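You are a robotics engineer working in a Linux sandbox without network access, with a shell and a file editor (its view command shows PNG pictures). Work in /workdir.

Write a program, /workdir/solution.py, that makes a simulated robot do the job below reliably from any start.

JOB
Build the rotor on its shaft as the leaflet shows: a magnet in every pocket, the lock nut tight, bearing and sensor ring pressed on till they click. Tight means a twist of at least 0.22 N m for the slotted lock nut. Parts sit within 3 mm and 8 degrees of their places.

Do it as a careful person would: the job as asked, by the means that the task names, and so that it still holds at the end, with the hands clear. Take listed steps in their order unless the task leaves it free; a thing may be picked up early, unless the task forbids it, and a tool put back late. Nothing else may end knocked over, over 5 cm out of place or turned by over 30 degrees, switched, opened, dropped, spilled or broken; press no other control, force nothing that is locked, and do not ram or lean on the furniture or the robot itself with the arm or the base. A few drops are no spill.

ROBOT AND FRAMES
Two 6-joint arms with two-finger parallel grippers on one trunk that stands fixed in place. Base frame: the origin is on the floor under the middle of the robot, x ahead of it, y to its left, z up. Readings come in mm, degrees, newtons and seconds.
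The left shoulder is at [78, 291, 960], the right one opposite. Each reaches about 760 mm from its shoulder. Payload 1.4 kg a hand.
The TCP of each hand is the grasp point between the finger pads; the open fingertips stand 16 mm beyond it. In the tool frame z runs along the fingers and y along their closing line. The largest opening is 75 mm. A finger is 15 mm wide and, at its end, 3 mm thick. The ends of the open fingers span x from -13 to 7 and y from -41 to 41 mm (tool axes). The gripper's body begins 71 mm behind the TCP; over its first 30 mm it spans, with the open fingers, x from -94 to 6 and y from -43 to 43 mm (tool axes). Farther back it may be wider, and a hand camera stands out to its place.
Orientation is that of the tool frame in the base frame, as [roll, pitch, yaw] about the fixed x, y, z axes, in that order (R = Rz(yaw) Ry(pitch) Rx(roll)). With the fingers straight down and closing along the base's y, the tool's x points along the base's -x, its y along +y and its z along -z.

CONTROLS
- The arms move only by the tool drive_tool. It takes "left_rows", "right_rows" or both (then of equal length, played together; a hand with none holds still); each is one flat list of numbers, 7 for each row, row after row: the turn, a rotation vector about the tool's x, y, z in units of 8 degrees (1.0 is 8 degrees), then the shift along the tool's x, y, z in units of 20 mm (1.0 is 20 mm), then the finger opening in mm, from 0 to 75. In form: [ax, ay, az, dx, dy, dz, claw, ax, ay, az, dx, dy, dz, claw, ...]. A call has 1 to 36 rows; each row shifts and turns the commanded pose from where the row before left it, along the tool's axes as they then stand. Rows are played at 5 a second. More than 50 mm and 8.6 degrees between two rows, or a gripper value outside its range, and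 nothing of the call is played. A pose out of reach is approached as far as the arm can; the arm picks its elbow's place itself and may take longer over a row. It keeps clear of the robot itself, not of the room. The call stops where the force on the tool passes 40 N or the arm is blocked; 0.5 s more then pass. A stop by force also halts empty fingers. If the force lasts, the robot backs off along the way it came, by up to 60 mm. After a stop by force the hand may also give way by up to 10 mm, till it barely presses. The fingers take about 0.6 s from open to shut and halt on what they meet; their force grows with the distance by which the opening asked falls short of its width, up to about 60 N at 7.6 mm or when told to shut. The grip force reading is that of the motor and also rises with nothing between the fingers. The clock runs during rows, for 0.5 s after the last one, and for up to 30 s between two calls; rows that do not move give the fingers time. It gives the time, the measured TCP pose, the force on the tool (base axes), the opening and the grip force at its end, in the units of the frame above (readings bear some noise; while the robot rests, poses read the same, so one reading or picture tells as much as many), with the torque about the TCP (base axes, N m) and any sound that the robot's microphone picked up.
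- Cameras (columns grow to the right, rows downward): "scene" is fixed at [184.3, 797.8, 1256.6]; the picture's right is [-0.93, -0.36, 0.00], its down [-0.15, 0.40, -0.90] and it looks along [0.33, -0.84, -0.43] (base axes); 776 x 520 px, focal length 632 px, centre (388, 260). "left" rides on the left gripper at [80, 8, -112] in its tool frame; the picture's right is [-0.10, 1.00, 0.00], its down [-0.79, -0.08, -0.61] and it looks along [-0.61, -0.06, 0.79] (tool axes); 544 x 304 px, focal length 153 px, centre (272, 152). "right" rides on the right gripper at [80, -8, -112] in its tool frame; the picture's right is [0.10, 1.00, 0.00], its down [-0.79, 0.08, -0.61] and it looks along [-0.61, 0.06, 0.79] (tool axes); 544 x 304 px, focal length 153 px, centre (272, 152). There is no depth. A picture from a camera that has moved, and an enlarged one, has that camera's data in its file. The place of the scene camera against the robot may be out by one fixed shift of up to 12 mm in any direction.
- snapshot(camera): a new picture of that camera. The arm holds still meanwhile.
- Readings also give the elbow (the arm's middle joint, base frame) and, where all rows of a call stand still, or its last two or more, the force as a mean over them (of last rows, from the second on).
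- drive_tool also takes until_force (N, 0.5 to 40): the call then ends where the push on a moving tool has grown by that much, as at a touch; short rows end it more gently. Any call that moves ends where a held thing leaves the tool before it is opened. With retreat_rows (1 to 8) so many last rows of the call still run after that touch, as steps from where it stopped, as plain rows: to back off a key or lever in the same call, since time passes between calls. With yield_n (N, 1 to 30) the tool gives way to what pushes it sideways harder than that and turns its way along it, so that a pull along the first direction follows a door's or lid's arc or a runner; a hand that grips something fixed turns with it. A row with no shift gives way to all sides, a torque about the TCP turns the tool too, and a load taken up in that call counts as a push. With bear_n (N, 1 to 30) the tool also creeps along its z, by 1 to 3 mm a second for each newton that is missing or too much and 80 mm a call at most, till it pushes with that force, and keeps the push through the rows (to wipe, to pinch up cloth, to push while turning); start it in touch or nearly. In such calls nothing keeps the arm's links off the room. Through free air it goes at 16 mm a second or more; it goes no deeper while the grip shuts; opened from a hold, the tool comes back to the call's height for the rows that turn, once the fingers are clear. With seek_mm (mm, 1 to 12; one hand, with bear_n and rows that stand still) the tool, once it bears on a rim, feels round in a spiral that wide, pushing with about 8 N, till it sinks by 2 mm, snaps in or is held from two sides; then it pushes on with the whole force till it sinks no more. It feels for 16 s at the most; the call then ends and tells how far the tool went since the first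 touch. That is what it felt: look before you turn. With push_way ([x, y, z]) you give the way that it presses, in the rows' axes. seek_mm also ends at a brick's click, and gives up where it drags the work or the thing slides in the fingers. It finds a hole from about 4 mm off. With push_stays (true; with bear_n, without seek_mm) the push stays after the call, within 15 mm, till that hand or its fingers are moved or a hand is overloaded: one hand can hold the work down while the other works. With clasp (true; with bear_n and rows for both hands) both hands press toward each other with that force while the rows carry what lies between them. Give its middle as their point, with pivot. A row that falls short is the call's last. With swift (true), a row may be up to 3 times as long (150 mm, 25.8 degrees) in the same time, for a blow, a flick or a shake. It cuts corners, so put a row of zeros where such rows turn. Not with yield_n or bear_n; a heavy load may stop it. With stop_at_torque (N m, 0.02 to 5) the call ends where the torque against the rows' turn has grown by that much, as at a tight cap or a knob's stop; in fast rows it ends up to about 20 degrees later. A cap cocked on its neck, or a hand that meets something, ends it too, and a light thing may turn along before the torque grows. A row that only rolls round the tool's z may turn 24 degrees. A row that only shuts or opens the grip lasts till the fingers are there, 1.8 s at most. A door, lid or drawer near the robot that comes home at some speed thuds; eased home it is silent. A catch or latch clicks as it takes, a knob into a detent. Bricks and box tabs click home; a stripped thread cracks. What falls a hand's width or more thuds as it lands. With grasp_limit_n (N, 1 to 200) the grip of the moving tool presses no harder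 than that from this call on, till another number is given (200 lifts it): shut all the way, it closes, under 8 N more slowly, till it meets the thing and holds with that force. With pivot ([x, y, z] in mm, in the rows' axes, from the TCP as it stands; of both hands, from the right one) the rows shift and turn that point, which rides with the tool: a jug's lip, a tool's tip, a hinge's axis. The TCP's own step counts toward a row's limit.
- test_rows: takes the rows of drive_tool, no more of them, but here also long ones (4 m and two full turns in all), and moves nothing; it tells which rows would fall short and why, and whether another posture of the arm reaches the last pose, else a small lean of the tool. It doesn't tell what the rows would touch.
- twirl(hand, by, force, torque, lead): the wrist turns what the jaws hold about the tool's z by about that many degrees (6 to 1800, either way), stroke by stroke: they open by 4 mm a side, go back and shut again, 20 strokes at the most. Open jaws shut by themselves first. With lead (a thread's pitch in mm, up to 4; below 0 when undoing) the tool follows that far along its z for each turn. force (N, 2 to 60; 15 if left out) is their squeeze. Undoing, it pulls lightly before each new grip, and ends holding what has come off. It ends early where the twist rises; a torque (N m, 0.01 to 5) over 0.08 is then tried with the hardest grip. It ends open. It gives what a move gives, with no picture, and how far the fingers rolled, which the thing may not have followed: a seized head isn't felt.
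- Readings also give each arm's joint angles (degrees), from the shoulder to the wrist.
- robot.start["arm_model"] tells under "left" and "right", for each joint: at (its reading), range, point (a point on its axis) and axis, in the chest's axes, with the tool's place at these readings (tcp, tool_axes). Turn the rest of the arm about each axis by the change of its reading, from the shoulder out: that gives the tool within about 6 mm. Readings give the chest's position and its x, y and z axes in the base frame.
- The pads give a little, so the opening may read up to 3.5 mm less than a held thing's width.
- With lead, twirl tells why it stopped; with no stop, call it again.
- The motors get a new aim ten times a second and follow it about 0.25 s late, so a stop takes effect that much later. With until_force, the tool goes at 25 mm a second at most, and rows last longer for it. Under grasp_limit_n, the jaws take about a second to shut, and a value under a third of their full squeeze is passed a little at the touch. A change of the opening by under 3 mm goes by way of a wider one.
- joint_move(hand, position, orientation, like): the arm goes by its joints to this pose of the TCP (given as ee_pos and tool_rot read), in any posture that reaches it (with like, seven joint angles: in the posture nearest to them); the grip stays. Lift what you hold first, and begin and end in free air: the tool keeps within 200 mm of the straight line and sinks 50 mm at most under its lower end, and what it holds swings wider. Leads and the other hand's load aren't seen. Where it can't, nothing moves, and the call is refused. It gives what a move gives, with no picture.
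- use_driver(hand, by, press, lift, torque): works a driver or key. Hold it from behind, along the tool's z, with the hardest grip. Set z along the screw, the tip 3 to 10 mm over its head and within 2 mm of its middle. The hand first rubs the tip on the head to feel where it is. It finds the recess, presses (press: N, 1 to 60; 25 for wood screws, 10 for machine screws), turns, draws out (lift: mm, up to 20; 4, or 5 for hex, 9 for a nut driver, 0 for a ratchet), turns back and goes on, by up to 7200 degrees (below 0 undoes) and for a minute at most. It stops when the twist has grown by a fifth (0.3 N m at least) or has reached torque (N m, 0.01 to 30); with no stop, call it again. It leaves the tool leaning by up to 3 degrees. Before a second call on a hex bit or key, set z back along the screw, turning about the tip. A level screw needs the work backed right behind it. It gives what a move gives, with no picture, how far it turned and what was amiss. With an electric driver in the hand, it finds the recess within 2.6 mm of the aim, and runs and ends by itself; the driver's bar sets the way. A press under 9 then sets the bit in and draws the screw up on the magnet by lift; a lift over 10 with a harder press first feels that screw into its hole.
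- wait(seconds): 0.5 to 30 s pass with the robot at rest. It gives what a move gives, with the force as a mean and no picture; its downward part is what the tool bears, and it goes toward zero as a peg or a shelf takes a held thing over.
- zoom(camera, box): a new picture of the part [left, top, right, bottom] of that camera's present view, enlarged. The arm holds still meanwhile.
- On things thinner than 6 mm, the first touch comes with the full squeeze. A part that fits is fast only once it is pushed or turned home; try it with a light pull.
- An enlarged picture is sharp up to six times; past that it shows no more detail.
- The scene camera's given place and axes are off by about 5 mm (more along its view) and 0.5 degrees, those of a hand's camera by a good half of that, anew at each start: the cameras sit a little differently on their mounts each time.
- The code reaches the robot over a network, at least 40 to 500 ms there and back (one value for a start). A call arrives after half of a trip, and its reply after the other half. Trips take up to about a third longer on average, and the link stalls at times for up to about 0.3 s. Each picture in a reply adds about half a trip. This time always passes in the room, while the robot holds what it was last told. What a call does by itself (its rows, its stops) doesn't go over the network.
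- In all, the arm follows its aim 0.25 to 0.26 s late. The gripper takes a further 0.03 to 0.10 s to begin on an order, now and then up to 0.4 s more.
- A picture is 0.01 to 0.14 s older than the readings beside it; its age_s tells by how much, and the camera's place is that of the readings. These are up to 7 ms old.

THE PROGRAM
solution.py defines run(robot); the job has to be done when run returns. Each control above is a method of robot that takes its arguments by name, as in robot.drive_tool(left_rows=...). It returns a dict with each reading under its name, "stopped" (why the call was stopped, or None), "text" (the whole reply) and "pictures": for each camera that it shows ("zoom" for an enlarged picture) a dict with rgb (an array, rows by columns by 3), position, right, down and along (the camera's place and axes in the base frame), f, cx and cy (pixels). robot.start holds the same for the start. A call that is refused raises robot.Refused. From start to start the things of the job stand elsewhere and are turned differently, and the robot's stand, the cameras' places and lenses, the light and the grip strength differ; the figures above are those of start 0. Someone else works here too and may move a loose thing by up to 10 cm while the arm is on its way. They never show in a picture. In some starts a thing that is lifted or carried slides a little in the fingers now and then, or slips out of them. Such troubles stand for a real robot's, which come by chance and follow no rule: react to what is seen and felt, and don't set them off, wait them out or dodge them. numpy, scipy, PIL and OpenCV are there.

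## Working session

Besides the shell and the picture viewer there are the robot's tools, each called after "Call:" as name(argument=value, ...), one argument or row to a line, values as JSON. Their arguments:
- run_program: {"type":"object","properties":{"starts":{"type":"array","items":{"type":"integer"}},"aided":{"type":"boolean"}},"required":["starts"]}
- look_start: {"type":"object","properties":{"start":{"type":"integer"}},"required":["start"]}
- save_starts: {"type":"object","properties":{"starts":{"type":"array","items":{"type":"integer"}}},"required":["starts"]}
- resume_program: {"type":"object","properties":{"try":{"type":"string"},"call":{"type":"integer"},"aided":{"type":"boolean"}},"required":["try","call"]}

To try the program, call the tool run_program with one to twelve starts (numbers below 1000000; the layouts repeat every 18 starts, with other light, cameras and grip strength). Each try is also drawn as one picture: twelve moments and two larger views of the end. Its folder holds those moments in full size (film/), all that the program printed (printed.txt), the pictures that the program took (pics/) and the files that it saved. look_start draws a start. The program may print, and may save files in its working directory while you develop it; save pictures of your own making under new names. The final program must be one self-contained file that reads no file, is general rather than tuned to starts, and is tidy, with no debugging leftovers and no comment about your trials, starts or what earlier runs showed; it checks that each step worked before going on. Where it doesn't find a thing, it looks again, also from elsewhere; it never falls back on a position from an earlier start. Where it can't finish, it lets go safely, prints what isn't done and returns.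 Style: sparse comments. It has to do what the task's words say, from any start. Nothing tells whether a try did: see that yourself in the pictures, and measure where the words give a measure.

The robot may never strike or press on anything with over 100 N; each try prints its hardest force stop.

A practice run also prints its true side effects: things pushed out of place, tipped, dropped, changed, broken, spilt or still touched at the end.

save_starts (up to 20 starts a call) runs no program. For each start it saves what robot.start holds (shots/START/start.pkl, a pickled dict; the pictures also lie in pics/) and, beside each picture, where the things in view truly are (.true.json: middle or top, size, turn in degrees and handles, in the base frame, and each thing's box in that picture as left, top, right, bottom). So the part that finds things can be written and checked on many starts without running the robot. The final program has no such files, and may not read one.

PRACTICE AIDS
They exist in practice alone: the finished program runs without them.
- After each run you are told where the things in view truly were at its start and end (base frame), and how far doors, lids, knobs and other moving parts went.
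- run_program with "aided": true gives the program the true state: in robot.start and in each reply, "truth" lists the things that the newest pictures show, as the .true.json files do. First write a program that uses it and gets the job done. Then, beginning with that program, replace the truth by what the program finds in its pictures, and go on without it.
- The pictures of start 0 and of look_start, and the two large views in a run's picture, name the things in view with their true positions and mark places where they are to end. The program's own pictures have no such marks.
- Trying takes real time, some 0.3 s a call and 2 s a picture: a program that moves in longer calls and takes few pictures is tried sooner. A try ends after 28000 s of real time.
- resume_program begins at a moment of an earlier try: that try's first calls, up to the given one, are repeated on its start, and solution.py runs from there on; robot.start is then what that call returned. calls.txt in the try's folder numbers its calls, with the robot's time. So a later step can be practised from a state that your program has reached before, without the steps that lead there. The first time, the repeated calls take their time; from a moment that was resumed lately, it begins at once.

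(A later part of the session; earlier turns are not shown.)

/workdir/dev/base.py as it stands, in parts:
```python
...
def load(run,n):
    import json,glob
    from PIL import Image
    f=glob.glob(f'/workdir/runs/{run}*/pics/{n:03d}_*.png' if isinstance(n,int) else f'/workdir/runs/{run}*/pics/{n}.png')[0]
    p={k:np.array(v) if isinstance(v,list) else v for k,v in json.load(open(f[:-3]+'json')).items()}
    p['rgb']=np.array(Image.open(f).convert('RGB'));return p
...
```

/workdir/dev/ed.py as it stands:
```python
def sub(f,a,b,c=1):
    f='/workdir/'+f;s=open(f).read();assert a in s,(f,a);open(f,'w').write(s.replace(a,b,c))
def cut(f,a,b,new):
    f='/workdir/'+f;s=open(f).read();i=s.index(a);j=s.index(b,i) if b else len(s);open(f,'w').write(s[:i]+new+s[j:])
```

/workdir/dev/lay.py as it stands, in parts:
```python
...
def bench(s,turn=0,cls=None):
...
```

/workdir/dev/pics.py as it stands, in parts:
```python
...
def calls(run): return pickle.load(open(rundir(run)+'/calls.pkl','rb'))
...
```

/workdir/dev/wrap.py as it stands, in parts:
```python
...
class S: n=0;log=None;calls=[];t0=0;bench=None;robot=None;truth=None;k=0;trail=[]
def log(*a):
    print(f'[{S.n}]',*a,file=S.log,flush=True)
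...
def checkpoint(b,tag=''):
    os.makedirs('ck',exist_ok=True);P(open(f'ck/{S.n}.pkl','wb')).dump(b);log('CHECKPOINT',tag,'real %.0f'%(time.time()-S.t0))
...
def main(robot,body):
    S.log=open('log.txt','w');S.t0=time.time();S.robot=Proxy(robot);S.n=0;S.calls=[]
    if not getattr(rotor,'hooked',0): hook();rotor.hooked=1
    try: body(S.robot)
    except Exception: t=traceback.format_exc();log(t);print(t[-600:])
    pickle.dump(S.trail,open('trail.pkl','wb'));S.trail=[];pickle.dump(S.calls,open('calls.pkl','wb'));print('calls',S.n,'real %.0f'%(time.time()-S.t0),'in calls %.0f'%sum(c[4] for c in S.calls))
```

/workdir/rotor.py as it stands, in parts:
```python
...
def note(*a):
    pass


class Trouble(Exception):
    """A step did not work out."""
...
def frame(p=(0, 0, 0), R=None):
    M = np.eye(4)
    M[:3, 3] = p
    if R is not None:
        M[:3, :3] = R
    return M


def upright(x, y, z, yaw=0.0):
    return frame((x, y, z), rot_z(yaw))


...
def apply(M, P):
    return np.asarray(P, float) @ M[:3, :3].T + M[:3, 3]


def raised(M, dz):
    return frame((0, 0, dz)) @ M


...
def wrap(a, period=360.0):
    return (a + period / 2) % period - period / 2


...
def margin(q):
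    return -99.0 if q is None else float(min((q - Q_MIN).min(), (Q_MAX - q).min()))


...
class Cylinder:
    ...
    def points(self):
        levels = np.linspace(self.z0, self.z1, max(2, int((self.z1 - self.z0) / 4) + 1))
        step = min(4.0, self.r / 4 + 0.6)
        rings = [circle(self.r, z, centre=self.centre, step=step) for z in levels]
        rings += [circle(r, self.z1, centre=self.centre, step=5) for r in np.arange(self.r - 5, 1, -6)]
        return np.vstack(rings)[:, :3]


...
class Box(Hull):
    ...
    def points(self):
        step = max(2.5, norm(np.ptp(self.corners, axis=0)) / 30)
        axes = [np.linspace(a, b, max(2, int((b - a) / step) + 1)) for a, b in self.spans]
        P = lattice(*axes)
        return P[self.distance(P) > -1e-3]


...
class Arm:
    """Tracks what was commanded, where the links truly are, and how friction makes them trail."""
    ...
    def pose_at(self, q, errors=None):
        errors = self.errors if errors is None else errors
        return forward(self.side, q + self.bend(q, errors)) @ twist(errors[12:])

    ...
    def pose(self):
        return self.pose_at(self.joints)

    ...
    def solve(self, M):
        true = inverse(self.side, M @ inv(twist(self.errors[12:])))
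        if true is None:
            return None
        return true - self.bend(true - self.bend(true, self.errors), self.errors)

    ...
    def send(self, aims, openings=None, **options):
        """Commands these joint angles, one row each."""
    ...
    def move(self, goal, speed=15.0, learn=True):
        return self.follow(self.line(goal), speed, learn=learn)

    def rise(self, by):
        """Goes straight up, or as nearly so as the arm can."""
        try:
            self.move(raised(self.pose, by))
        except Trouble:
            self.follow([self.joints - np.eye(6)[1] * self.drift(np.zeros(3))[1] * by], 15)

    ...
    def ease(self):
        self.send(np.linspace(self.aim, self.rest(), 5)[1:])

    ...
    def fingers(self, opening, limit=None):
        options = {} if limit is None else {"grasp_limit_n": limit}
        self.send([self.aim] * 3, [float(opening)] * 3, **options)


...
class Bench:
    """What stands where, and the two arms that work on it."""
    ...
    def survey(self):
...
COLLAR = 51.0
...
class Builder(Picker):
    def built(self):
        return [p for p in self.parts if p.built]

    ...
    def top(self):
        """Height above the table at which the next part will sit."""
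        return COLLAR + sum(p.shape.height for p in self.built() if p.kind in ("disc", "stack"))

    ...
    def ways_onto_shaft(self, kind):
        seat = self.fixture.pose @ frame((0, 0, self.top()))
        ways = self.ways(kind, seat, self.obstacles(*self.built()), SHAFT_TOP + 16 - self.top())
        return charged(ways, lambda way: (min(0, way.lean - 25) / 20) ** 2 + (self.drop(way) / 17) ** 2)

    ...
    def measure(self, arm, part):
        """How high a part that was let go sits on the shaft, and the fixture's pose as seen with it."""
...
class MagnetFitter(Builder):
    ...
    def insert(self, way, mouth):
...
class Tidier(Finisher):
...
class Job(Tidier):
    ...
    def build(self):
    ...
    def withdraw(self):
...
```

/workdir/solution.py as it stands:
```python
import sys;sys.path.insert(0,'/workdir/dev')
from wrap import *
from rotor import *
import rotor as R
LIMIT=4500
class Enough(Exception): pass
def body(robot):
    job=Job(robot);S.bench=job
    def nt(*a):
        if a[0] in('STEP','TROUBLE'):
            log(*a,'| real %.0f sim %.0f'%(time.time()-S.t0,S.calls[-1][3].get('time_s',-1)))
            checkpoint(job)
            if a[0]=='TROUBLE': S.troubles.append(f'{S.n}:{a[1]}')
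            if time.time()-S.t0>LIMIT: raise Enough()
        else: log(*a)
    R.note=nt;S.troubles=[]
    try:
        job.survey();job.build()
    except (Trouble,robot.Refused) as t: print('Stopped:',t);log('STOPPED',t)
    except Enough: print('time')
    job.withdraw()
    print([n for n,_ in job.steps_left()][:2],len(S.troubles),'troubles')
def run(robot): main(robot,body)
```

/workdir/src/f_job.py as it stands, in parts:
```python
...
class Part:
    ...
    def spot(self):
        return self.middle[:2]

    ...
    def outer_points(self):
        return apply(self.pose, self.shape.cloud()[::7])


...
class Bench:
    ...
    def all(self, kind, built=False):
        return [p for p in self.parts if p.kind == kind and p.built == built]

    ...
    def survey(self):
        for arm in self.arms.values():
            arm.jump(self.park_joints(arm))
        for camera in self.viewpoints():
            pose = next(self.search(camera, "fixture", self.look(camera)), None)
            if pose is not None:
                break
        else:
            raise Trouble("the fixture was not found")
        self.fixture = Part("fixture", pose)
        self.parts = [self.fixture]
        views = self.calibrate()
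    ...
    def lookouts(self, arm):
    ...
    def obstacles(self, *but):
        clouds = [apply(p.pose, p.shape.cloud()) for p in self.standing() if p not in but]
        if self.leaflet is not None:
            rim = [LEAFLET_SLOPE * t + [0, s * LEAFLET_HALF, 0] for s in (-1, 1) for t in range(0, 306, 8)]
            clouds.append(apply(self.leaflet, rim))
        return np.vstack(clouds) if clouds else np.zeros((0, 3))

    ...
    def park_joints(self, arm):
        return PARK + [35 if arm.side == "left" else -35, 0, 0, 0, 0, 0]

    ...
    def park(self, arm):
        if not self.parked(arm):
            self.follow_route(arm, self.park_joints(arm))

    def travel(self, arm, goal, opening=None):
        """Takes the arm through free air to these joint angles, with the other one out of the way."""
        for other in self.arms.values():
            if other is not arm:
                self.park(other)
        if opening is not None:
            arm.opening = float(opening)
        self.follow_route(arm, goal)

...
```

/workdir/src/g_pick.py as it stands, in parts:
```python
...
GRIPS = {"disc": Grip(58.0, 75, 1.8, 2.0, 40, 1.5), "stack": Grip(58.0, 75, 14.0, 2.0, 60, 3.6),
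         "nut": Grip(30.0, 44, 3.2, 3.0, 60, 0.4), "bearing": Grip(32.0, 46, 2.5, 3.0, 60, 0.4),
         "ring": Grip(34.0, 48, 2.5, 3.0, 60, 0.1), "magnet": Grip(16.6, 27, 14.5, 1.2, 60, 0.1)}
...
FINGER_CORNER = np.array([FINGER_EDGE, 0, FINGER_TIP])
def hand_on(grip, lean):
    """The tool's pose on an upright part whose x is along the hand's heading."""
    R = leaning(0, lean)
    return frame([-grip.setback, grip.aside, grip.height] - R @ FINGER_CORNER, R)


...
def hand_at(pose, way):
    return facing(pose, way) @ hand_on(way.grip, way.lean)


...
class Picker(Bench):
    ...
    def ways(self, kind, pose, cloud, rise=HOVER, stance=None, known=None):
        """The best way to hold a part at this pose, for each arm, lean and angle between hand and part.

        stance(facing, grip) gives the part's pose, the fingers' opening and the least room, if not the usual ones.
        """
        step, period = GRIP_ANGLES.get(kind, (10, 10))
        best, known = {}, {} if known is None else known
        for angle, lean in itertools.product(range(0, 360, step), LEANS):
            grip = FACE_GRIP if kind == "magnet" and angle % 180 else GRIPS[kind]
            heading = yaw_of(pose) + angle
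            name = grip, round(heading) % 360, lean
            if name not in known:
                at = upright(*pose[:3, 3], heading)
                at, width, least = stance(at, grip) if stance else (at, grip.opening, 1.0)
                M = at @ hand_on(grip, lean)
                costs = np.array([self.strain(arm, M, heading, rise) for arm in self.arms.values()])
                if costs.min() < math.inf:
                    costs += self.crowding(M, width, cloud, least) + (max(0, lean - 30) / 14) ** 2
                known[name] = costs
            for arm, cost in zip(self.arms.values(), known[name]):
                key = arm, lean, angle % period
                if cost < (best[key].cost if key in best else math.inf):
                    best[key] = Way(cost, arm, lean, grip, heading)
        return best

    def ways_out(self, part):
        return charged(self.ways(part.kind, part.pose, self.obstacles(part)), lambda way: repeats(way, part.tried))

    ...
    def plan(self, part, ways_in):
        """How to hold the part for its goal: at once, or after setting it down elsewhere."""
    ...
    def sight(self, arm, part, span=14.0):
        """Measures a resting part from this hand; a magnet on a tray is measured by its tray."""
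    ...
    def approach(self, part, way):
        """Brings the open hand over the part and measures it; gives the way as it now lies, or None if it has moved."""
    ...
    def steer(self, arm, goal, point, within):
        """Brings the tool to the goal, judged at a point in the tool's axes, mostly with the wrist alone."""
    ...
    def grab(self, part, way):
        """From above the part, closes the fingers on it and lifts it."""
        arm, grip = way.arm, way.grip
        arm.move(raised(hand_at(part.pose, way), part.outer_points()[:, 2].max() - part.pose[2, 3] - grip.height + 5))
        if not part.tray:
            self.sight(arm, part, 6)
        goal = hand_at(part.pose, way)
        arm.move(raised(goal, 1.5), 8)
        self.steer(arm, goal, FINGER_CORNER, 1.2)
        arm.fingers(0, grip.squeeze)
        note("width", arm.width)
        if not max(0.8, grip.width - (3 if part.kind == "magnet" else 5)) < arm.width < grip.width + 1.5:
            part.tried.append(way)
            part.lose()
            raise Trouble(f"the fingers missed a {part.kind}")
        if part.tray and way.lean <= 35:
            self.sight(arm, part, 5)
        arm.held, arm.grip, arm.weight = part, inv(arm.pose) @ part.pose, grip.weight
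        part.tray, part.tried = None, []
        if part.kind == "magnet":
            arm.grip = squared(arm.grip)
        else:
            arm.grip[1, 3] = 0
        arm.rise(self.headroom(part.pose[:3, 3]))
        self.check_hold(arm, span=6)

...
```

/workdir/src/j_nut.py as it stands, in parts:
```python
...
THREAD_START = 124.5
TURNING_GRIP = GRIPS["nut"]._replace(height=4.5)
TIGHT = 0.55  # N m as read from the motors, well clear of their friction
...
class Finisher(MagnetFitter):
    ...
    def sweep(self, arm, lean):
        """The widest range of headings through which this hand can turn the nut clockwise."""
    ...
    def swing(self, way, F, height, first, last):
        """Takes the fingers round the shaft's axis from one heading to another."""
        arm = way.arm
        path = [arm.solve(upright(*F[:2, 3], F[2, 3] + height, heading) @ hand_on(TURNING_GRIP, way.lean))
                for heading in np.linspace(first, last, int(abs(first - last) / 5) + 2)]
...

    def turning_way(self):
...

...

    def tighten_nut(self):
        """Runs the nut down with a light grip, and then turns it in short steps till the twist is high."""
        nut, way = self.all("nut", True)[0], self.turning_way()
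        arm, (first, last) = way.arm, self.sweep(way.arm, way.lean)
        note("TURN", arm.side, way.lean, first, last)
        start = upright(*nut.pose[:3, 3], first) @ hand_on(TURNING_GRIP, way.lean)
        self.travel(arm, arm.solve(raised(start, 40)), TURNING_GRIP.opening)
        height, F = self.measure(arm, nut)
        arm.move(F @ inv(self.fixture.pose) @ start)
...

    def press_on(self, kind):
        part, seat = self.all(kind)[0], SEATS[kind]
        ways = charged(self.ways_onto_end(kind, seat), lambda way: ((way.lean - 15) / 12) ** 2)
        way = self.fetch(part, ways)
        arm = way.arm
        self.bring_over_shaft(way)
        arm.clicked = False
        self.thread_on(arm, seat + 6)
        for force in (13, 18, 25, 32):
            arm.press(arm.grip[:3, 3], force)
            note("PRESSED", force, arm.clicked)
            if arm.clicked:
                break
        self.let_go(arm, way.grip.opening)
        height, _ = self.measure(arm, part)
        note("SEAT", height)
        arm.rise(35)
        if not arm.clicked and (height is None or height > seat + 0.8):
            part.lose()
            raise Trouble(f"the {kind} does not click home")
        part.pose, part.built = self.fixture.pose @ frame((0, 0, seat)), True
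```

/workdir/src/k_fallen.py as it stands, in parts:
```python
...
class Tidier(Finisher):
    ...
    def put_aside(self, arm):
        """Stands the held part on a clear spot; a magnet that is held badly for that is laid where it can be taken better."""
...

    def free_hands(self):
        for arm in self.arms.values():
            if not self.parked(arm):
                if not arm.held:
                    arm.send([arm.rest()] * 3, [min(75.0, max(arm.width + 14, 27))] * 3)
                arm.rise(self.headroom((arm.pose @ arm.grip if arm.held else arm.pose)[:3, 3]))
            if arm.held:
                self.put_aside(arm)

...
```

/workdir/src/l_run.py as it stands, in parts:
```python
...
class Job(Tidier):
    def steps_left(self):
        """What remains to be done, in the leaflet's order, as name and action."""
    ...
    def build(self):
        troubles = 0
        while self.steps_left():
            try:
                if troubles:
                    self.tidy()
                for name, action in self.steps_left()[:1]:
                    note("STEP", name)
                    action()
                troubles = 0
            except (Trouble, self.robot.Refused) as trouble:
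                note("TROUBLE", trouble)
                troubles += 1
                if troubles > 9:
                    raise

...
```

```bash
cd /workdir; python3 - <<'EOF'
import sys;sys.path.insert(0,'dev')
from ed import *
sub('src/g_pick.py','''                if costs.min() < math.inf:
                    costs += self.crowding(M, width, cloud, least) + (max(0, lean - 30) / 14) ** 2
                known[name] = costs
            for arm, cost in zip(self.arms.values(), known[name]):
''','''                if costs.min() < math.inf:
                    crowding = self.crowding(M, width, cloud, least)
                    if crowding == math.inf and not stance:
                        grip = grip._replace(opening=grip.width + 6)
                        crowding = 6 + 3 * self.crowding(M, grip.opening, cloud, -2.5)
                    costs += crowding + (max(0, lean - 30) / 14) ** 2
                known[name] = grip, costs
            grip, costs = known[name]
            for arm, cost in zip(self.arms.values(), costs):
''')
sub('src/g_pick.py','''        arm.move(raised(hand_at(part.pose, way), part.outer_points()[:, 2].max() - part.pose[2, 3] - grip.height + 5))
        if not part.tray:
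            self.sight(arm, part, 6)
        goal = hand_at(part.pose, way)
''','''        above = part.outer_points()[:, 2].max() - part.pose[2, 3] - grip.height + 5
        arm.move(raised(hand_at(part.pose, way), above))
        if not part.tray:
            self.sight(arm, part, 6)
        goal = hand_at(part.pose, way)
        if grip.opening < grip.width + 10:
            self.steer(arm, raised(goal, above), FINGER_CORNER, 0.8)
''')
sub('src/f_job.py','''        """Takes the arm through free air to these joint angles, with the other one out of the way."""
''','''        """Takes the arm through free air to these joint angles, with the other one out of the way."""
        if margin(goal) < -2:
            raise Trouble("a pose is out of reach")
''')
cut('src/j_nut.py','    def tighten_nut(self):','    def press_on','''    def stroke(self, way, F, height, steps):
        """Turns the gripped nut from heading to heading; tells where it ended and whether the nut is tight."""
        arm, twists = way.arm, []
        for a, b in itertools.pairwise(steps):
            self.swing(way, F, height - 0.5, a, b)
            twists.append(arm.torque)
            note("torque", arm.torque, arm.width)
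            if arm.width < 24:
                break
            if twists[-1] > TIGHT or (len(twists) > 2 and min(twists[-3:]) > 0.7 * TIGHT):
                arm.ease()
                return b, True
        return b, False

    def tighten_nut(self):
        """Runs the nut down with a light grip, and then turns it in short steps till the twist is high."""
        nut, way = self.all("nut", True)[0], self.turning_way()
        arm, (first, last) = way.arm, self.sweep(way.arm, way.lean)
        note("TURN", arm.side, way.lean, first, last)
        end = (first + last) / 2
        start = upright(*nut.pose[:3, 3], end) @ hand_on(TURNING_GRIP, way.lean)
        self.travel(arm, arm.solve(raised(start, 40)), TURNING_GRIP.opening)
        height, F = self.measure(arm, nut)
        arm.move(F @ inv(self.fixture.pose) @ start)
        for _ in range(int(3000 / (first - last)) + 3):
            self.swing(way, F, height or THREAD_START, end, first)
            height, F = self.measure(arm, nut)
            note("NUT", height)
            if height is None:
                raise Trouble("the nut is not seen on its thread")
            near = height - self.top() < (first - last) / 360 + 0.5
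            arm.fingers(0, 60 if near else 14)
            steps = np.linspace(first, last, math.ceil((first - last) / 20) + 1 if near else 2)
            end, tight = self.stroke(way, F, height, steps)
            arm.fingers(TURNING_GRIP.opening)
            if tight:
                height, _ = self.measure(arm, nut)
                note("NUT", height)
                arm.rise(45)
                self.tight = height is not None and height < self.top() + 1.2
                if self.tight:
                    return
        raise Trouble("the nut does not come tight")

''')
sub('src/j_nut.py','''                if self.tight:
                    return
        raise''','''                if self.tight:
                    return
                break
        raise''')
sub('src/k_fallen.py','''    def free_hands(self):''','''    def clear_early(self):
        """Moves parts away that could hardly be taken once the rotor stands on the shaft."""
        rotor = apply(self.fixture.pose, Cylinder(29, COLLAR, THREAD_START).points())
        for part in self.parts:
            if part.kind in GRIPS and not (part.built or part.tray) and norm(part.spot - self.fixture.spot) < 200:
                later = self.ways(part.kind, part.pose, np.vstack([self.obstacles(part), rotor]))
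                now = min(self.ways_out(part).values(), key=lambda way: way.cost, default=None)
                if now and min((way.cost for way in later.values()), default=math.inf) > now.cost + 5:
                    note("EARLY", part.kind)
                    way = self.approach(part, now)
                    if way:
                        self.grab(part, way)
                        self.put_aside(way.arm)

    def free_hands(self):''')
sub('src/l_run.py','''                for name, action in self.steps_left()[:1]:''','''                if len(self.built()) == 1:
                    self.clear_early()
                for name, action in self.steps_left()[:1]:''')
sub('src/l_run.py','''            for arm in self.arms.values():
                self.park(arm)
''','''            if self.fixture:
                arm = min(self.arms.values(), key=self.parked)
                self.travel(arm, next(self.lookouts(arm), self.park_joints(arm)))
''')
EOF
sh dev/build.sh; cd dev; cat > t6.py <<'EOF'
from lay import *
for fx in((531,6),(525,0),(520,0)):
  b=bench(16,-90);b.fixture.pose[:2,3]=fx
  def show(p):
    w=b.ways_out(p)
    print(p.spot.round(),len(w),[(k[0].side[0],k[1],round(wrap(v.heading)),v.grip.opening,round(float(v.cost),1)) for k,v in sorted(w.items(),key=lambda kv:kv[1].cost)[:5]])
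  D=sorted(b.all('disc'),key=lambda p:p.spot[0]);show(D[1])
  for p in (D[0],*b.all('stack')):
    p.pose=b.fixture.pose@frame((0,0,b.top()));p.built=True
  b.parts=[p for p in b.parts if p.kind!='magnet']
  show(D[1]);w=b.ways_onto_shaft('disc')
  try: pl=b.plan(D[1],w);print(pl.cost,pl.pick[2:],pl.stage is not None)
  except Trouble as t: print(t)
EOF
python3 t6.py
```

```text
[613.  19.] 15 [('l', 35, -37, 64.0, 16.6), ('l', 40, -37, 64.0, 17.0), ('l', 45, -67, 64.0, 17.2), ('l', 40, -67, 64.0, 17.5), ('l', 35, -47, 64.0, 17.9)]
[613.  19.] 4 [('l', 50, -77, 64.0, 15.5), ('l', 45, -67, 64.0, 17.2), ('l', 40, -67, 64.0, 17.5), ('l', 50, -67, 64.0, 17.6)]
18.57952530701955 (40, Grip(width=58.0, opening=64.0, height=1.8, setback=2.0, squeeze=40, weight=1.5, aside=0.0), -67.0) False
[613.  19.] 20 [('l', 35, -37, 64.0, 8.8), ('l', 40, -37, 64.0, 9.7), ('l', 35, -47, 64.0, 12.2), ('l', 45, -37, 64.0, 13.5), ('r', 45, 63, 64.0, 13.6)]
[613.  19.] 7 [('l', 40, -57, 64.0, 16.7), ('l', 45, -57, 64.0, 17.3), ('l', 50, -57, 64.0, 18.2), ('l', 45, -67, 64.0, 19.2), ('l', 40, -67, 64.0, 19.4)]
17.683023807260454 (40, Grip(width=58.0, opening=64.0, height=1.8, setback=2.0, squeeze=40, weight=1.5, aside=0.0), -57.0) False
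[613.  19.] 26 [('l', 35, -37, 75, 3.0), ('l', 40, -37, 75, 3.5), ('r', 40, 53, 75, 4.6), ('l', 35, -47, 64.0, 7.3), ('l', 45, -37, 64.0, 8.4)]
[613.  19.] 11 [('l', 40, -57, 64.0, 10.9), ('l', 40, -67, 64.0, 12.7), ('l', 45, -57, 64.0, 12.9), ('l', 45, -67, 64.0, 13.0), ('l', 50, -77, 64.0, 14.2)]
11.941453739229727 (40, Grip(width=58.0, opening=64.0, height=1.8, setback=2.0, squeeze=40, weight=1.5, aside=0.0), -57.0) False
```

```bash
cd /workdir; cat > dev/full.py <<'EOF'
import sys;sys.path.insert(0,'/workdir/dev')
from wrap import *
from rotor import *
import rotor as R,random
LIMIT=4500;P_LIFT=0.0;P_CARRY=0.0;KINDS=None
class Enough(Exception): pass
def inject():
    rnd=random.Random(int(abs(S.robot.start['left_ee_pos'][1])*10))
    def drop(arm):
        log('INJECT',arm.held.kind,(arm.pose@arm.grip)[:3,3])
        arm.robot.drive_tool(**{arm.side+'_rows':[0,0,0,0,0,0,min(75,arm.width+5)]*2})
        arm.send([arm.aim]*5)
    rise=Arm.rise;route=Bench.follow_route
    def on(arm): return arm.held and (KINDS is None or arm.held.kind in KINDS) and not getattr(S,'tidying',0)
    def r2(arm,by):
        rise(arm,by)
        if on(arm) and rnd.random()<P_LIFT: drop(arm)
    def f2(b,arm,goal):
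        if on(arm) and rnd.random()<P_CARRY:
            t=rnd.uniform(.2,1);q=arm.joints*(1-t)+goal*t
            while arm.pose_at(q)[2,3]<915 and t<.99 and norm(arm.pose_at(q)[:2,3]-b.fixture.spot)<150: q[1]-=1
            route(b,arm,q);drop(arm)
        route(b,arm,goal)
    tidy=Tidier.tidy
    def t2(b):
        S.tidying=1
        try: tidy(b)
        finally: S.tidying=0
    if not hasattr(Arm,'injected'): Arm.rise=r2;Bench.follow_route=f2;Tidier.tidy=t2;Arm.injected=1
def body(robot):
    job=Job(robot);S.bench=job
    if P_LIFT+P_CARRY: inject()
    def nt(*a):
        if a[0] in('STEP','TROUBLE'):
            log(*a,'| real %.0f sim %.0f'%(time.time()-S.t0,max([c[3].get('time_s',-1) for c in S.calls[-9:]])))
            checkpoint(job)
            if a[0]=='TROUBLE': S.troubles.append(f'{S.n}:{a[1]}')
            if time.time()-S.t0>LIMIT: raise Enough()
        else: log(*a)
    R.note=nt;S.troubles=[]
    try:
        job.survey();job.build()
    except (Trouble,robot.Refused) as t: print('Stopped:',t);log('STOPPED',t)
    except Enough: print('time');R.note=log
    job.withdraw()
    print([n for n,_ in job.steps_left()][:2],len(S.troubles),'troubles')
def run(robot): main(robot,body)
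EOF
sed -i 's/t=traceback.format_exc();log(t);print(t\[-600:\])/t=traceback.format_exc();log(t);print(t[-150:])/' dev/wrap.py
sed 's/^LIMIT=.*/LIMIT=1500;P_LIFT=0.4;P_CARRY=0.1;KINDS=None/' dev/full.py > solution.py
```

```text
(no output)
```

Call:
run_program(
  starts=[22,23,24,34],
  aided=true,
)

```text
start 22: the program ran to its end; ended at 964 s after 473 calls; force stops 0; side effects: none; picture: runs/041_start22/film.png
truly, at the start (base frame, mm): balance disc middle [412.0, 336.0, 744.0], turned 146.0 degrees; lamination stack middle [439.0, 84.0, 753.0], turned 82.0 degrees; magnet blank middle [520.0, 287.0, 756.0], turned 36.0 degrees; magnet blank middle [548.0, 248.0, 756.0], turned 36.0 degrees; magnet blank middle [576.0, 209.0, 756.0], turned 36.0 degrees; magnet blank middle [559.0, 315.0, 756.0], turned 36.0 degrees; magnet blank middle [587.0, 276.0, 756.0], turned 36.0 degrees; magnet blank middle [615.0, 237.0, 756.0], turned 36.0 degrees; lamination stack middle [585.0, 122.0, 753.0], turned 75.0 degrees; magnet blank middle [371.0, -67.0, 756.0], turned -9.0 degrees; magnet blank middle [364.0, -114.0, 756.0], turned -9.0 degrees; magnet blank middle [357.0, -162.0, 756.0], turned -9.0 degrees; magnet blank middle [419.0, -74.0, 756.0], turned -9.0 degrees; magnet blank middle [412.0, -122.0, 756.0], turned -9.0 degrees; magnet blank middle [404.0, -169.0, 756.0], turned -9.0 degrees; balance disc middle [524.0, -189.0, 744.0], turned -140.0 degrees
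truly, at the end (base frame, mm): balance disc middle [412.0, 336.0, 744.0], turned 146.0 degrees; lamination stack middle [530.0, 50.0, 812.0], turned -90.0 degrees; magnet blank middle [570.0, 171.0, 752.0], turned -5.0 degrees; magnet blank middle [554.0, 58.0, 837.0], turned -48.0 degrees; magnet blank middle [558.0, 316.0, 756.0], turned 36.0 degrees; lamination stack middle [585.0, 122.0, 753.0], turned 75.0 degrees; magnet blank middle [376.0, -67.0, 756.0], turned -7.0 degrees; magnet blank middle [370.0, -114.0, 756.0], turned -7.0 degrees; magnet blank middle [364.0, -162.0, 756.0], turned -7.0 degrees; magnet blank middle [424.0, -73.0, 756.0], turned -7.0 degrees; magnet blank middle [417.0, -120.0, 756.0], turned -7.0 degrees; magnet blank middle [412.0, -168.0, 756.0], turned -7.0 degrees; balance disc middle [530.0, 50.0, 795.0], turned -90.0 degrees; slotted lock nut middle [551.0, -324.0, 745.0], turned 161.0 degrees; rotor bearing middle [708.0, 430.0, 745.0], turned 60.0 degrees; sensor ring middle [667.0, -112.0, 745.0], turned -10.0 degrees
Stopped: a magnet has fallen where no hand can take it
['5 lower magnets', 'upper stack'] 13 troubles
calls 473 real 1261 in calls 1055

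start 23: the program ran to its end; ended at 1234 s after 661 calls; force stops 1, the hardest at 40 N; side effects: none; picture: runs/041_start23/film.png
truly, at the start (base frame, mm): balance disc middle [591.0, 152.0, 744.0], turned 30.0 degrees; lamination stack middle [686.0, -100.0, 753.0], turned -161.0 degrees; magnet blank middle [454.0, 186.0, 756.0], turned -35.0 degrees; magnet blank middle [426.0, 146.0, 756.0], turned -35.0 degrees; magnet blank middle [399.0, 107.0, 756.0], turned -35.0 degrees; magnet blank middle [493.0, 158.0, 756.0], turned -35.0 degrees; magnet blank middle [466.0, 119.0, 756.0], turned -35.0 degrees; magnet blank middle [439.0, 80.0, 756.0], turned -35.0 degrees; lamination stack middle [378.0, -175.0, 753.0], turned 26.0 degrees; magnet blank middle [440.0, -295.0, 756.0], turned 14.0 degrees; magnet blank middle [452.0, -342.0, 756.0], turned 14.0 degrees; magnet blank middle [464.0, -388.0, 756.0], turned 14.0 degrees; magnet blank middle [487.0, -283.0, 756.0], turned 14.0 degrees; magnet blank middle [499.0, -330.0, 756.0], turned 14.0 degrees; magnet blank middle [510.0, -377.0, 756.0], turned 14.0 degrees; balance disc middle [638.0, -260.0, 744.0], turned 25.0 degrees
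truly, at the end (base frame, mm): balance disc middle [580.0, -100.0, 795.0], turned -90.0 degrees; lamination stack middle [405.0, 265.0, 753.0], turned -151.0 degrees; magnet blank middle [381.0, -120.0, 752.0], turned -137.0 degrees; magnet blank middle [590.0, -119.0, 813.0], turned -58.0 degrees; magnet blank middle [399.0, 106.0, 756.0], turned -36.0 degrees; magnet blank middle [367.0, -308.0, 752.0], turned 102.0 degrees; magnet blank middle [438.0, 78.0, 756.0], turned -36.0 degrees; lamination stack middle [580.0, -100.0, 812.0], turned -89.0 degrees; magnet blank middle [368.0, -258.0, 752.0], turned 162.0 degrees; magnet blank middle [451.0, -342.0, 756.0], turned 14.0 degrees; magnet blank middle [462.0, -388.0, 756.0], turned 14.0 degrees; magnet blank middle [487.0, -284.0, 756.0], turned 13.0 degrees; magnet blank middle [509.0, -377.0, 756.0], turned 13.0 degrees; balance disc middle [638.0, -260.0, 744.0], turned 25.0 degrees; slotted lock nut middle [679.0, -408.0, 745.0], turned 129.0 degrees; rotor bearing middle [455.0, -108.0, 745.0], turned 147.0 degrees
time
['3 lower magnets', 'upper stack'] 10 troubles
calls 661 real 1596 in calls 1464

start 24: the program ran to its end; ended at 440 s after 245 calls; force stops 0; side effects: none; picture: runs/041_start24/film.png
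truly, at the start (base frame, mm): balance disc middle [415.0, 123.0, 744.0], turned 3.0 degrees; lamination stack middle [612.0, -23.0, 753.0], turned -99.0 degrees; magnet blank middle [529.0, 259.0, 756.0], turned -11.0 degrees; magnet blank middle [521.0, 212.0, 756.0], turned -11.0 degrees; magnet blank middle [512.0, 164.0, 756.0], turned -11.0 degrees; magnet blank middle [577.0, 250.0, 756.0], turned -11.0 degrees; magnet blank middle [568.0, 203.0, 756.0], turned -11.0 degrees; magnet blank middle [559.0, 156.0, 756.0], turned -11.0 degrees; lamination stack middle [551.0, -302.0, 753.0], turned 36.0 degrees; magnet blank middle [521.0, -109.0, 756.0], turned -11.0 degrees; magnet blank middle [512.0, -156.0, 756.0], turned -11.0 degrees; magnet blank middle [503.0, -203.0, 756.0], turned -11.0 degrees; magnet blank middle [568.0, -118.0, 756.0], turned -11.0 degrees; magnet blank middle [559.0, -165.0, 756.0], turned -11.0 degrees; magnet blank middle [550.0, -212.0, 756.0], turned -11.0 degrees; balance disc middle [694.0, -216.0, 744.0], turned 151.0 degrees
truly, at the end (base frame, mm): balance disc middle [530.0, 0.0, 795.0], turned -90.0 degrees; lamination stack middle [530.0, 0.0, 812.0], turned -90.0 degrees; magnet blank middle [529.0, 259.0, 756.0], turned -11.0 degrees; magnet blank middle [521.0, 212.0, 756.0], turned -11.0 degrees; magnet blank middle [512.0, 164.0, 756.0], turned -11.0 degrees; magnet blank middle [577.0, 250.0, 756.0], turned -11.0 degrees; magnet blank middle [568.0, 203.0, 756.0], turned -11.0 degrees; magnet blank middle [559.0, 156.0, 756.0], turned -11.0 degrees; lamination stack middle [551.0, -302.0, 753.0], turned 36.0 degrees; magnet blank middle [520.0, -111.0, 756.0], turned -11.0 degrees; magnet blank middle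 [511.0, -158.0, 756.0], turned -11.0 degrees; magnet blank middle [655.0, -105.0, 742.0], turned -35.0 degrees; magnet blank middle [566.0, -120.0, 756.0], turned -11.0 degrees; magnet blank middle [508.0, 0.0, 813.0], turned 1.0 degrees; magnet blank middle [548.0, -214.0, 756.0], turned -11.0 degrees; balance disc middle [694.0, -216.0, 744.0], turned 151.0 degrees
Stopped: a magnet has fallen where no hand can take it
['5 lower magnets', 'upper stack'] 10 troubles
calls 245 real 640 in calls 580

start 34: the program ran to its end; ended at 1288 s after 605 calls; force stops 0; side effects: none; picture: runs/041_start34/film.png
truly, at the start (base frame, mm): balance disc middle [358.0, 327.0, 744.0], turned 38.0 degrees; lamination stack middle [366.0, 23.0, 753.0], turned 127.0 degrees; magnet blank middle [519.0, 271.0, 756.0], turned 29.0 degrees; magnet blank middle [542.0, 229.0, 756.0], turned 29.0 degrees; magnet blank middle [565.0, 187.0, 756.0], turned 29.0 degrees; magnet blank middle [561.0, 294.0, 756.0], turned 29.0 degrees; magnet blank middle [584.0, 252.0, 756.0], turned 29.0 degrees; magnet blank middle [607.0, 210.0, 756.0], turned 29.0 degrees; lamination stack middle [672.0, -422.0, 753.0], turned -87.0 degrees; magnet blank middle [433.0, -119.0, 756.0], turned -7.0 degrees; magnet blank middle [428.0, -167.0, 756.0], turned -7.0 degrees; magnet blank middle [422.0, -215.0, 756.0], turned -7.0 degrees; magnet blank middle [481.0, -125.0, 756.0], turned -7.0 degrees; magnet blank middle [475.0, -173.0, 756.0], turned -7.0 degrees; magnet blank middle [470.0, -221.0, 756.0], turned -7.0 degrees; balance disc middle [613.0, 19.0, 744.0], turned -117.0 degrees
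truly, at the end (base frame, mm): balance disc middle [530.0, 0.0, 795.0], turned -90.0 degrees; lamination stack middle [530.0, 0.0, 838.0], turned -89.0 degrees; magnet blank middle [516.0, 270.0, 756.0], turned 30.0 degrees; magnet blank middle [519.0, -19.0, 839.0], turned 61.0 degrees; magnet blank middle [383.0, -305.0, 742.0], turned -61.0 degrees; magnet blank middle [519.0, 19.0, 813.0], turned -58.0 degrees; magnet blank middle [408.0, 279.0, 752.0], turned -120.0 degrees; magnet blank middle [541.0, -18.0, 813.0], turned -60.0 degrees; lamination stack middle [530.0, 0.0, 812.0], turned -90.0 degrees; magnet blank middle [541.0, 19.0, 839.0], turned 61.0 degrees; magnet blank middle [387.0, -350.0, 752.0], turned -77.0 degrees; balance disc middle [613.0, 19.0, 744.0], turned -117.0 degrees; slotted lock nut middle [558.0, -205.0, 745.0], turned -89.0 degrees; rotor bearing middle [485.0, 502.0, 745.0], turned -175.0 degrees; sensor ring middle [447.0, -310.0, 745.0], turned -145.0 degrees; rotor shaft middle [530.0, 0.0, 824.0], turned -90.0 degrees
time
['4 upper magnets', 'upper disc'] 11 troubles
calls 605 real 1549 in calls 1454
```

```bash
cd /workdir; cat > dev/ev.sh <<'EOF'
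grep -E "STEP|TROUBLE|INJECT|FOUND|HOLD|ASIDE|EARLY|HEARD|TEXT|REFUSED|STOPPED|Error|width" /workdir/runs/$1/log.txt | sed -E 's/(\.[0-9]{2})[0-9]+/\1/g; s/np.float64//g; s/Grip//; s/array//g; s/ +/ /g; s/sim [0-9]+//' | cut -c1-${2:-130}
EOF
sh dev/ev.sh 041_start22 | uniq -f1 | head -60; echo; sh dev/ev.sh 041_start24 | head -24
```

```text
[60] STEP lower disc | real 119 
[63] TROUBLE a disc is not where it was | real 133 
[71] FOUND disc 0.92 [ 546.03 -158.15 737.5 ] 0.12
[71] STEP lower disc | real 152 
[78] width 56.7
[92] STEP lower stack | real 203 
[95] TROUBLE a stack is not where it was | real 223 
[103] FOUND stack 0.10 [483.41 83.71 743.85] 1.58
[115] FOUND stack 0.93 [428.35 202.93 738.99] 0.20
[115] STEP lower stack | real 270 
[124] width 57.0
[139] STEP 6 lower magnets | real 332 
[141] TROUBLE a magnet is not where it was | real 340 
[145] STEP 6 lower magnets | real 346 
[154] width 16.1
[171] STEP 5 lower magnets | real 422 
[177] width 15.8
[181] INJECT magnet [563.62 204.91 890.36]
[182] HEARD thud
[183] TROUBLE a magnet slipped out of the left hand | real 466 
[191] FOUND 0.76 (([567.07, 204.6 , 749.69]), ([-0.01, -0. , 1. ]))
[191] STEP 5 lower magnets | real 491 
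[193] TROUBLE a magnet is not where it was | real 506 
[197] STEP 5 lower magnets | real 514 
[203] width 15.5
[207] INJECT magnet [557.46 90.73 891.44]
[209] TROUBLE a magnet slipped out of the left hand | real 550 
[234] FOUND 0.32 (([532.31, 99.58, 756.97]), ([-0.64, 0.54, -0.54]))
[241] FOUND 0.51 (([562.12, 113.5 , 827.78]), ([-0.91, 0.17, -0.38]))
[259] FOUND 0.49 (([683.23, 476.56, 743.55]), ([-0.96, 0.02, 0.29]))
[265] FOUND 0.45 (([680.04, 468.31, 750.2 ]), ([-0.86, 0.3 , -0.41]))
[271] FOUND 0.11 (([605.69, 276.58, 754.27]), ([ 0., -0., 1.]))
[281] FOUND 0.1 (([538.07, 282.5 , 754.07]), ([ 0., -0., 1.]))
[288] FOUND 0.54 (([437.54, -99.07, 750.2 ]), ([-0.68, 0.54, 0.5 ]))
[288] HOLD 15.03 right (50, (width=(16.6), opening=(28.6), height=(5.68), setback=(14.15), squeeze=60, weight=0.1, aside=(5.50)), 
[290] TROUBLE a magnet is not where it was | real 806 
[294] HOLD 15.26 right (40, (width=(16.6), opening=(28.6), height=(5.68), setback=(14.15), squeeze=60, weight=0.1, aside=(5.50)), 
[296] TROUBLE a magnet is not where it was | real 815 
[300] HOLD 15.54 right (30, (width=(16.6), opening=(28.6), height=(5.68), setback=(14.15), squeeze=60, weight=0.1, aside=(5.50)), 
[302] HOLD 15.70 right (30, (width=(16.6), opening=(28.6), height=(5.75), setback=(14.11), squeeze=60, weight=0.1, aside=(5.51)), 
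[311] width 0.2
[311] TROUBLE the fingers missed a magnet | real 836 
[319] FOUND 0 None
[338] FOUND 0.50 (([683.71, 476.36, 743.64]), ([-0.97, 0.03, 0.26]))
[344] FOUND 0.44 (([680.14, 473.89, 747.34]), ([-0.95, 0.08, 0.29]))
[350] FOUND 0.1 (([540.98, 282.49, 753.4 ]), ([ 0.01, -0.01, 1. ]))
[356] FOUND 0.12 (([604.85, 277.1 , 754.44]), ([-0. , 0.01, 1. ]))
[365] FOUND 0.1 (([537.25, 283.17, 755. ]), ([-0. , 0.01, 1. ]))
[372] FOUND 0.51 (([ 546.62, -618.85, 750.9 ]), ([-0.01, 0. , -1. ]))
[378] FOUND 0.35 (([ 469.84, -626.53, 753.4 ]), ([ 0.11, 0.53, -0.84]))
[398] FOUND 0.30 (([372.79, 375.87, 747.33]), ([-0.07, 0.99, -0.09]))
[405] FOUND 0 None
[418] FOUND 0.32 (([517.93, 70.03, 756.61]), ([-0.78, 0.34, 0.52]))
[424] FOUND 0.39 (([516.1 , 84.27, 755.86]), ([-0.86, 0.4 , 0.32]))
[430] FOUND 0.33 (([541.58, 113.01, 776.55]), ([-0.57, 0.58, -0.59]))
[436] FOUND 0.32 (([519.11, 96.25, 752.43]), ([-0.72, 0.65, 0.23]))
[442] FOUND 0.27 (([536.99, 277.03, 746.64]), ([-0.85, 0.09, 0.52]))
[448] FOUND 0.30 (([499.1 , 315.57, 747.12]), ([-0.82, 0.16, 0.55]))
[460] FOUND 0 None
[464] FOUND 0.58 (([738.54, 177.89, 756.4 ]), ([-0.7 , -0.03, 0.71]))

[66] STEP lower disc | real 141 
[73] width 56.9
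[87] STEP lower stack | real 198 
[96] width 57.0
[114] STEP 6 lower magnets | real 266 
[120] width 15.9
[133] STEP 5 lower magnets | real 316 
[140] width 15.8
[142] INJECT magnet [ 497.46 -201.6 779.44]
[144] TROUBLE a magnet slipped out of the right hand | real 338 
[152] FOUND 0.72 (([ 496.9 , -201.98, 755.27]), ([-0., -0., 1.]))
[152] STEP 5 lower magnets | real 352 
[159] width 15.7
[163] INJECT magnet [ 539.49 -120.18 891.77]
[164] HEARD thud
[165] TROUBLE a magnet slipped out of the right hand | real 385 
[173] FOUND 0.44 (([ 552.59, -164.39, 751.58]), ([-0.56, -0.01, -0.83]))
[193] FOUND 0.54 (([ 715.12, -113.81, 752.08]), ([-0.83, 0.37, -0.42]))
[193] HOLD 6.80 right (50, (width=(16.6), opening=(28.6), height=(4.30), setback=(15.63), squeeze=60, weight=0.1, aside=(-2.91)), 
[202] width 0.0
[202] TROUBLE the fingers missed a magnet | real 526 
[206] FOUND 0.1 (([ 496.98, -201.35, 755.68]), ([-0.01, -0. , 1. ]))
[226] FOUND 0.56 (([707.88, -88.1 , 758.03]), ([-0.83, 0.36, -0.43]))
[226] HOLD 10.13 right (50, (width=(16.6), opening=(28.6), height=(4.48), setback=(15.54), squeeze=60, weight=0.1, aside=(-2.90)),
```

```bash
cd /workdir; sh dev/ev.sh 041_start23 110 | uniq -f1 | grep -v width | head -60; echo; sh dev/ev.sh 041_start34 110 | grep -v width | head -70; python3 - <<'EOF'
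import pickle
c=pickle.load(open('/workdir/runs/041_start24/calls.pkl','rb'))
for n,name,k,e,t in c[165:175]: print(n,name,len(e.get('truth',[])))
print(c[170][3]['truth'][:2], c[169][3]['truth'][:1])
EOF
```

```text
[51] EARLY stack
[63] INJECT stack [703.65 -72.46 773.19]
[65] TROUBLE a stack slipped out of the right hand | real 128 
[69] FOUND stack 0.86 [698.78 -73.42 737.21] 0.41
[69] EARLY stack
[77] ASIDE 9.84e-05 [405. 285. 740. 0. 0. 60.] False 55.23
[85] STEP lower disc | real 191 
[102] INJECT disc [591.46 173.4 773.78]
[104] TROUBLE a disc slipped out of the left hand | real 236 
[112] FOUND disc 0.95 [590.81 176.29 741.44] 0.67
[112] STEP lower disc | real 258 
[140] STEP lower stack | real 326 
[149] INJECT stack [ 390.27 -159.59 772.85]
[151] TROUBLE a stack slipped out of the right hand | real 354 
[159] FOUND stack 0.91 [ 380.02 -163.48 741.57] 0.55
[159] STEP lower stack | real 373 
[197] STEP 6 lower magnets | real 522 
[198] TEXT drive_tool stopped in row 13 (right hand): the held thing left the tool; the commanded pose is now 
[200] TROUBLE the right arm was stopped on its way | real 535 
[202] STEP 6 lower magnets | real 538 
[212] INJECT magnet [429. 165.99 783.23]
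[214] TROUBLE a magnet slipped out of the right hand | real 565 
[223] FOUND 0.87 (([371.39, 180.01, 740.73]), ([-1. , -0.01, -0. ]))
[235] ASIDE 1.75 [ 390. -300. 740. 0. 0. 75.] False -40.47
[242] STEP 6 lower magnets | real 645 
[244] TROUBLE a magnet is not where it was | real 653 
[253] STEP 6 lower magnets | real 670 
[266] INJECT magnet [ 462.41 -279.87 777.91]
[268] TROUBLE a magnet slipped out of the right hand | real 702 
[276] FOUND 0.46 (([ 456.68, -268.44, 759.71]), ([-0.01, 1. , 0.01]))
[308] FOUND 0.46 (([ 528.51, -738.73, 751.94]), ([-0.01, -0. , 1. ]))
[314] FOUND 0.34 (([ 272.8 , -137.08, 762.48]), ([-0.27, 0.27, -0.92]))
[320] FOUND 0.46 (([ 313.89, -614.43, 764.91]), ([-0.13, 0.96, -0.26]))
[326] FOUND 0.24 (([ 314.94, -356.95, 764.84]), ([-0.48, 0.48, 0.73]))
[341] FOUND 0.1 (([ 460.95, -280.32, 755.38]), ([-0.01, -0. , 1. ]))
[353] FOUND 0.57 (([ 456.3 , -268.84, 759.03]), ([-0.01, 1. , 0. ]))
[361] ASIDE 1.31 [ 390. -240. 740. 0. 0. 75.] False -39.64
[367] STEP 6 lower magnets | real 940 
[374] INJECT magnet [ 532.56 -361.85 774.64]
[376] TROUBLE a magnet slipped out of the right hand | real 956 
[384] FOUND 0.59 (([ 531.35, -361.49, 754.19]), ([-0.01, -0. , 1. ]))
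[384] STEP 6 lower magnets | real 971 
[403] STEP 5 lower magnets | real 1006 
[470] STEP 4 lower magnets | real 1172 
[498] STEP 3 lower magnets | real 1220 
[507] INJECT magnet [456.2 205.28 786.45]
[509] TROUBLE a magnet slipped out of the right hand | real 1238 
[518] FOUND 0.53 (([464.55, 215.06, 758.39]), ([ 0., 1., -0.]))
[526] ASIDE 1.80 [ 390. -105. 740. 0. 0. -45.] False -40.34
[532] STEP 3 lower magnets | real 1301 
[569] TEXT drive_tool stopped in row 1 (right hand): the force on the tool passed its limit at 40 N (the readi
[570] TEXT drive_tool None | right hand out of reach, approached as far as the arm can: row 4 (row 4: joint 3 
[571] TEXT drive_tool None | right hand out of reach, approached as far as the arm can: row 1 (row 1: joint 3,
[573] TEXT drive_tool stopped in row 1 (right hand): the arm was blocked (hand on something outside); the comm
[574] TEXT drive_tool stopped in row 5 (right hand): the arm was blocked (hand on something outside); the comm
[575] TEXT drive_tool stopped in row 1 (right hand): the arm was blocked (hand on something outside); the comm
[578] HEARD thud
[578] TEXT drive_tool stopped in row 5 (right hand): the arm was blocked; the commanded pose is now the measur
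[579] TEXT drive_tool stopped in row 6 (right hand): the arm was blocked; the commanded pose is now the measur
[583] TROUBLE a magnet missed its pocket | real 1430 

[54] STEP lower disc | real 122 sim -1
[75] STEP lower stack | real 182 
[89] INJECT stack [523.34 7.71 912.65]
[91] TROUBLE a stack slipped out of the right hand | real 224 
[100] FOUND stack 0.92 [527.39 4.72 798.26] 0.75
[100] STEP 6 lower magnets | real 263 
[118] STEP 5 lower magnets | real 324 
[128] INJECT magnet [578.19 132.96 890.23]
[129] HEARD thud
[130] TROUBLE a magnet slipped out of the left hand | real 348 
[138] FOUND 0.59 (([578.54, 132.99, 751.35]), ([-0.01, 0. , 1. ]))
[138] STEP 5 lower magnets | real 369 
[146] INJECT magnet [578.51 132.68 771.19]
[148] TROUBLE a magnet slipped out of the left hand | real 411 
[156] FOUND 0.83 (([597.59, 145.11, 740.68]), ([-1., -0., -0.]))
[168] ASIDE 0.01 [ 360. -105. 740. 0. 0. -60.] True 107.56
[185] ASIDE 1.21 [ 375. -285. 740. 0. 0. -60.] False -41.07
[191] STEP 5 lower magnets | real 569 
[217] STEP 4 lower magnets | real 647 
[228] INJECT magnet [ 479.9 -121.91 778.45]
[230] TROUBLE a magnet slipped out of the right hand | real 675 
[238] FOUND 0.73 (([ 478.26, -121.95, 756.19]), ([0., 0., 1.]))
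[238] STEP 4 lower magnets | real 693 
[245] INJECT magnet [ 479.48 -122.03 778.09]
[247] TROUBLE a magnet slipped out of the right hand | real 719 
[255] FOUND 0.69 (([ 477.96, -122.08, 756.72]), ([0., 0., 1.]))
[255] STEP 4 lower magnets | real 734 
[276] STEP 3 lower magnets | real 788 
[285] INJECT magnet [ 469.73 -217.6 779.39]
[287] TROUBLE a magnet slipped out of the right hand | real 811 
[295] FOUND 0.65 (([ 467.88, -218.52, 755.64]), ([-0., -0., 1.]))
[295] STEP 3 lower magnets | real 827 
[302] INJECT magnet [ 469.11 -217.31 780.38]
[304] TROUBLE a magnet slipped out of the right hand | real 845 
[312] FOUND 0.58 (([ 467.68, -215.8 , 757.64]), ([-0.03, 0.49, -0.87]))
[324] ASIDE 0.00 [ 360. -105. 740. 0. 0. 30.] False 39.12
[332] STEP 3 lower magnets | real 904 
[353] STEP 2 lower magnets | real 960 
[379] STEP 1 lower magnets | real 1021 
[388] INJECT magnet [ 431.32 -116.42 778.49]
[390] TROUBLE a magnet slipped out of the right hand | real 1047 
[398] FOUND 0.67 (([ 431.76, -115.91, 757.85]), ([ 0.01, 0.85, -0.53]))
[411] ASIDE 0.79 [405. 285. 740. 0. 0. 45.] False -32.67
[420] STEP 1 lower magnets | real 1116 
[428] INJECT magnet [ 429.86 -164.86 779.95]
[430] TROUBLE a magnet slipped out of the right hand | real 1135 
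[438] FOUND 0.90 (([ 384.88, -163.11, 742.68]), ([-1. , -0. , 0.01]))
[450] ASIDE 1.39 [ 390. -345. 740. 0. 0. -75.] False -41.20
[456] STEP 1 lower magnets | real 1190 
[482] STEP upper stack | real 1246 
[491] INJECT stack [361.93 23.95 776.57]
[493] TROUBLE a stack slipped out of the left hand | real 1267 
[501] FOUND stack 0.93 [364.53 23.19 741.51] 0.24
[501] STEP upper stack | real 1283 
[524] STEP 6 upper magnets | real 1353 
[545] STEP 5 upper magnets | real 1408 
[570] STEP 4 upper magnets | real 1470 
[578] INJECT magnet [573.3 258.4 776.76]
[580] TROUBLE a magnet slipped out of the left hand | real 1493 
[588] FOUND 0.80 (([596.38, 245.66, 752.41]), ([-1. , 0.01, -0.02]))
[596] ASIDE 1.21 [405. 285. 740. 0. 0. 60.] False -39.16
[602] STEP 4 upper magnets | real 1542 
166 drive_tool 16
167 drive_tool 16
168 drive_tool 16
169 zoom 16
170 drive_tool 16
171 zoom 16
172 drive_tool 16
173 zoom 16
174 drive_tool 16
175 snapshot 16
[{'name': 'balance disc', 'centre': [530.0, 0.0, 795.0], 'size': [58.0, 58.0, 8.0], 'yaw': -90.0, 'tilt': 0, 'foot_top_z': [791.0, 799.0]}, {'name': 'lamination stack', 'centre': [530.0, 0.0, 812.0], 'size': [58.0, 58.0, 26.0], 'yaw': -90.0, 'tilt': 0, 'foot_top_z': [799.0, 825.0]}] [{'name': 'balance disc', 'centre': [530.0, 0.0, 795.0], 'size': [58.0, 58.0, 8.0], 'yaw': -90.0, 'tilt': 0, 'foot_top_z': [791.0, 799.0]}]
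```

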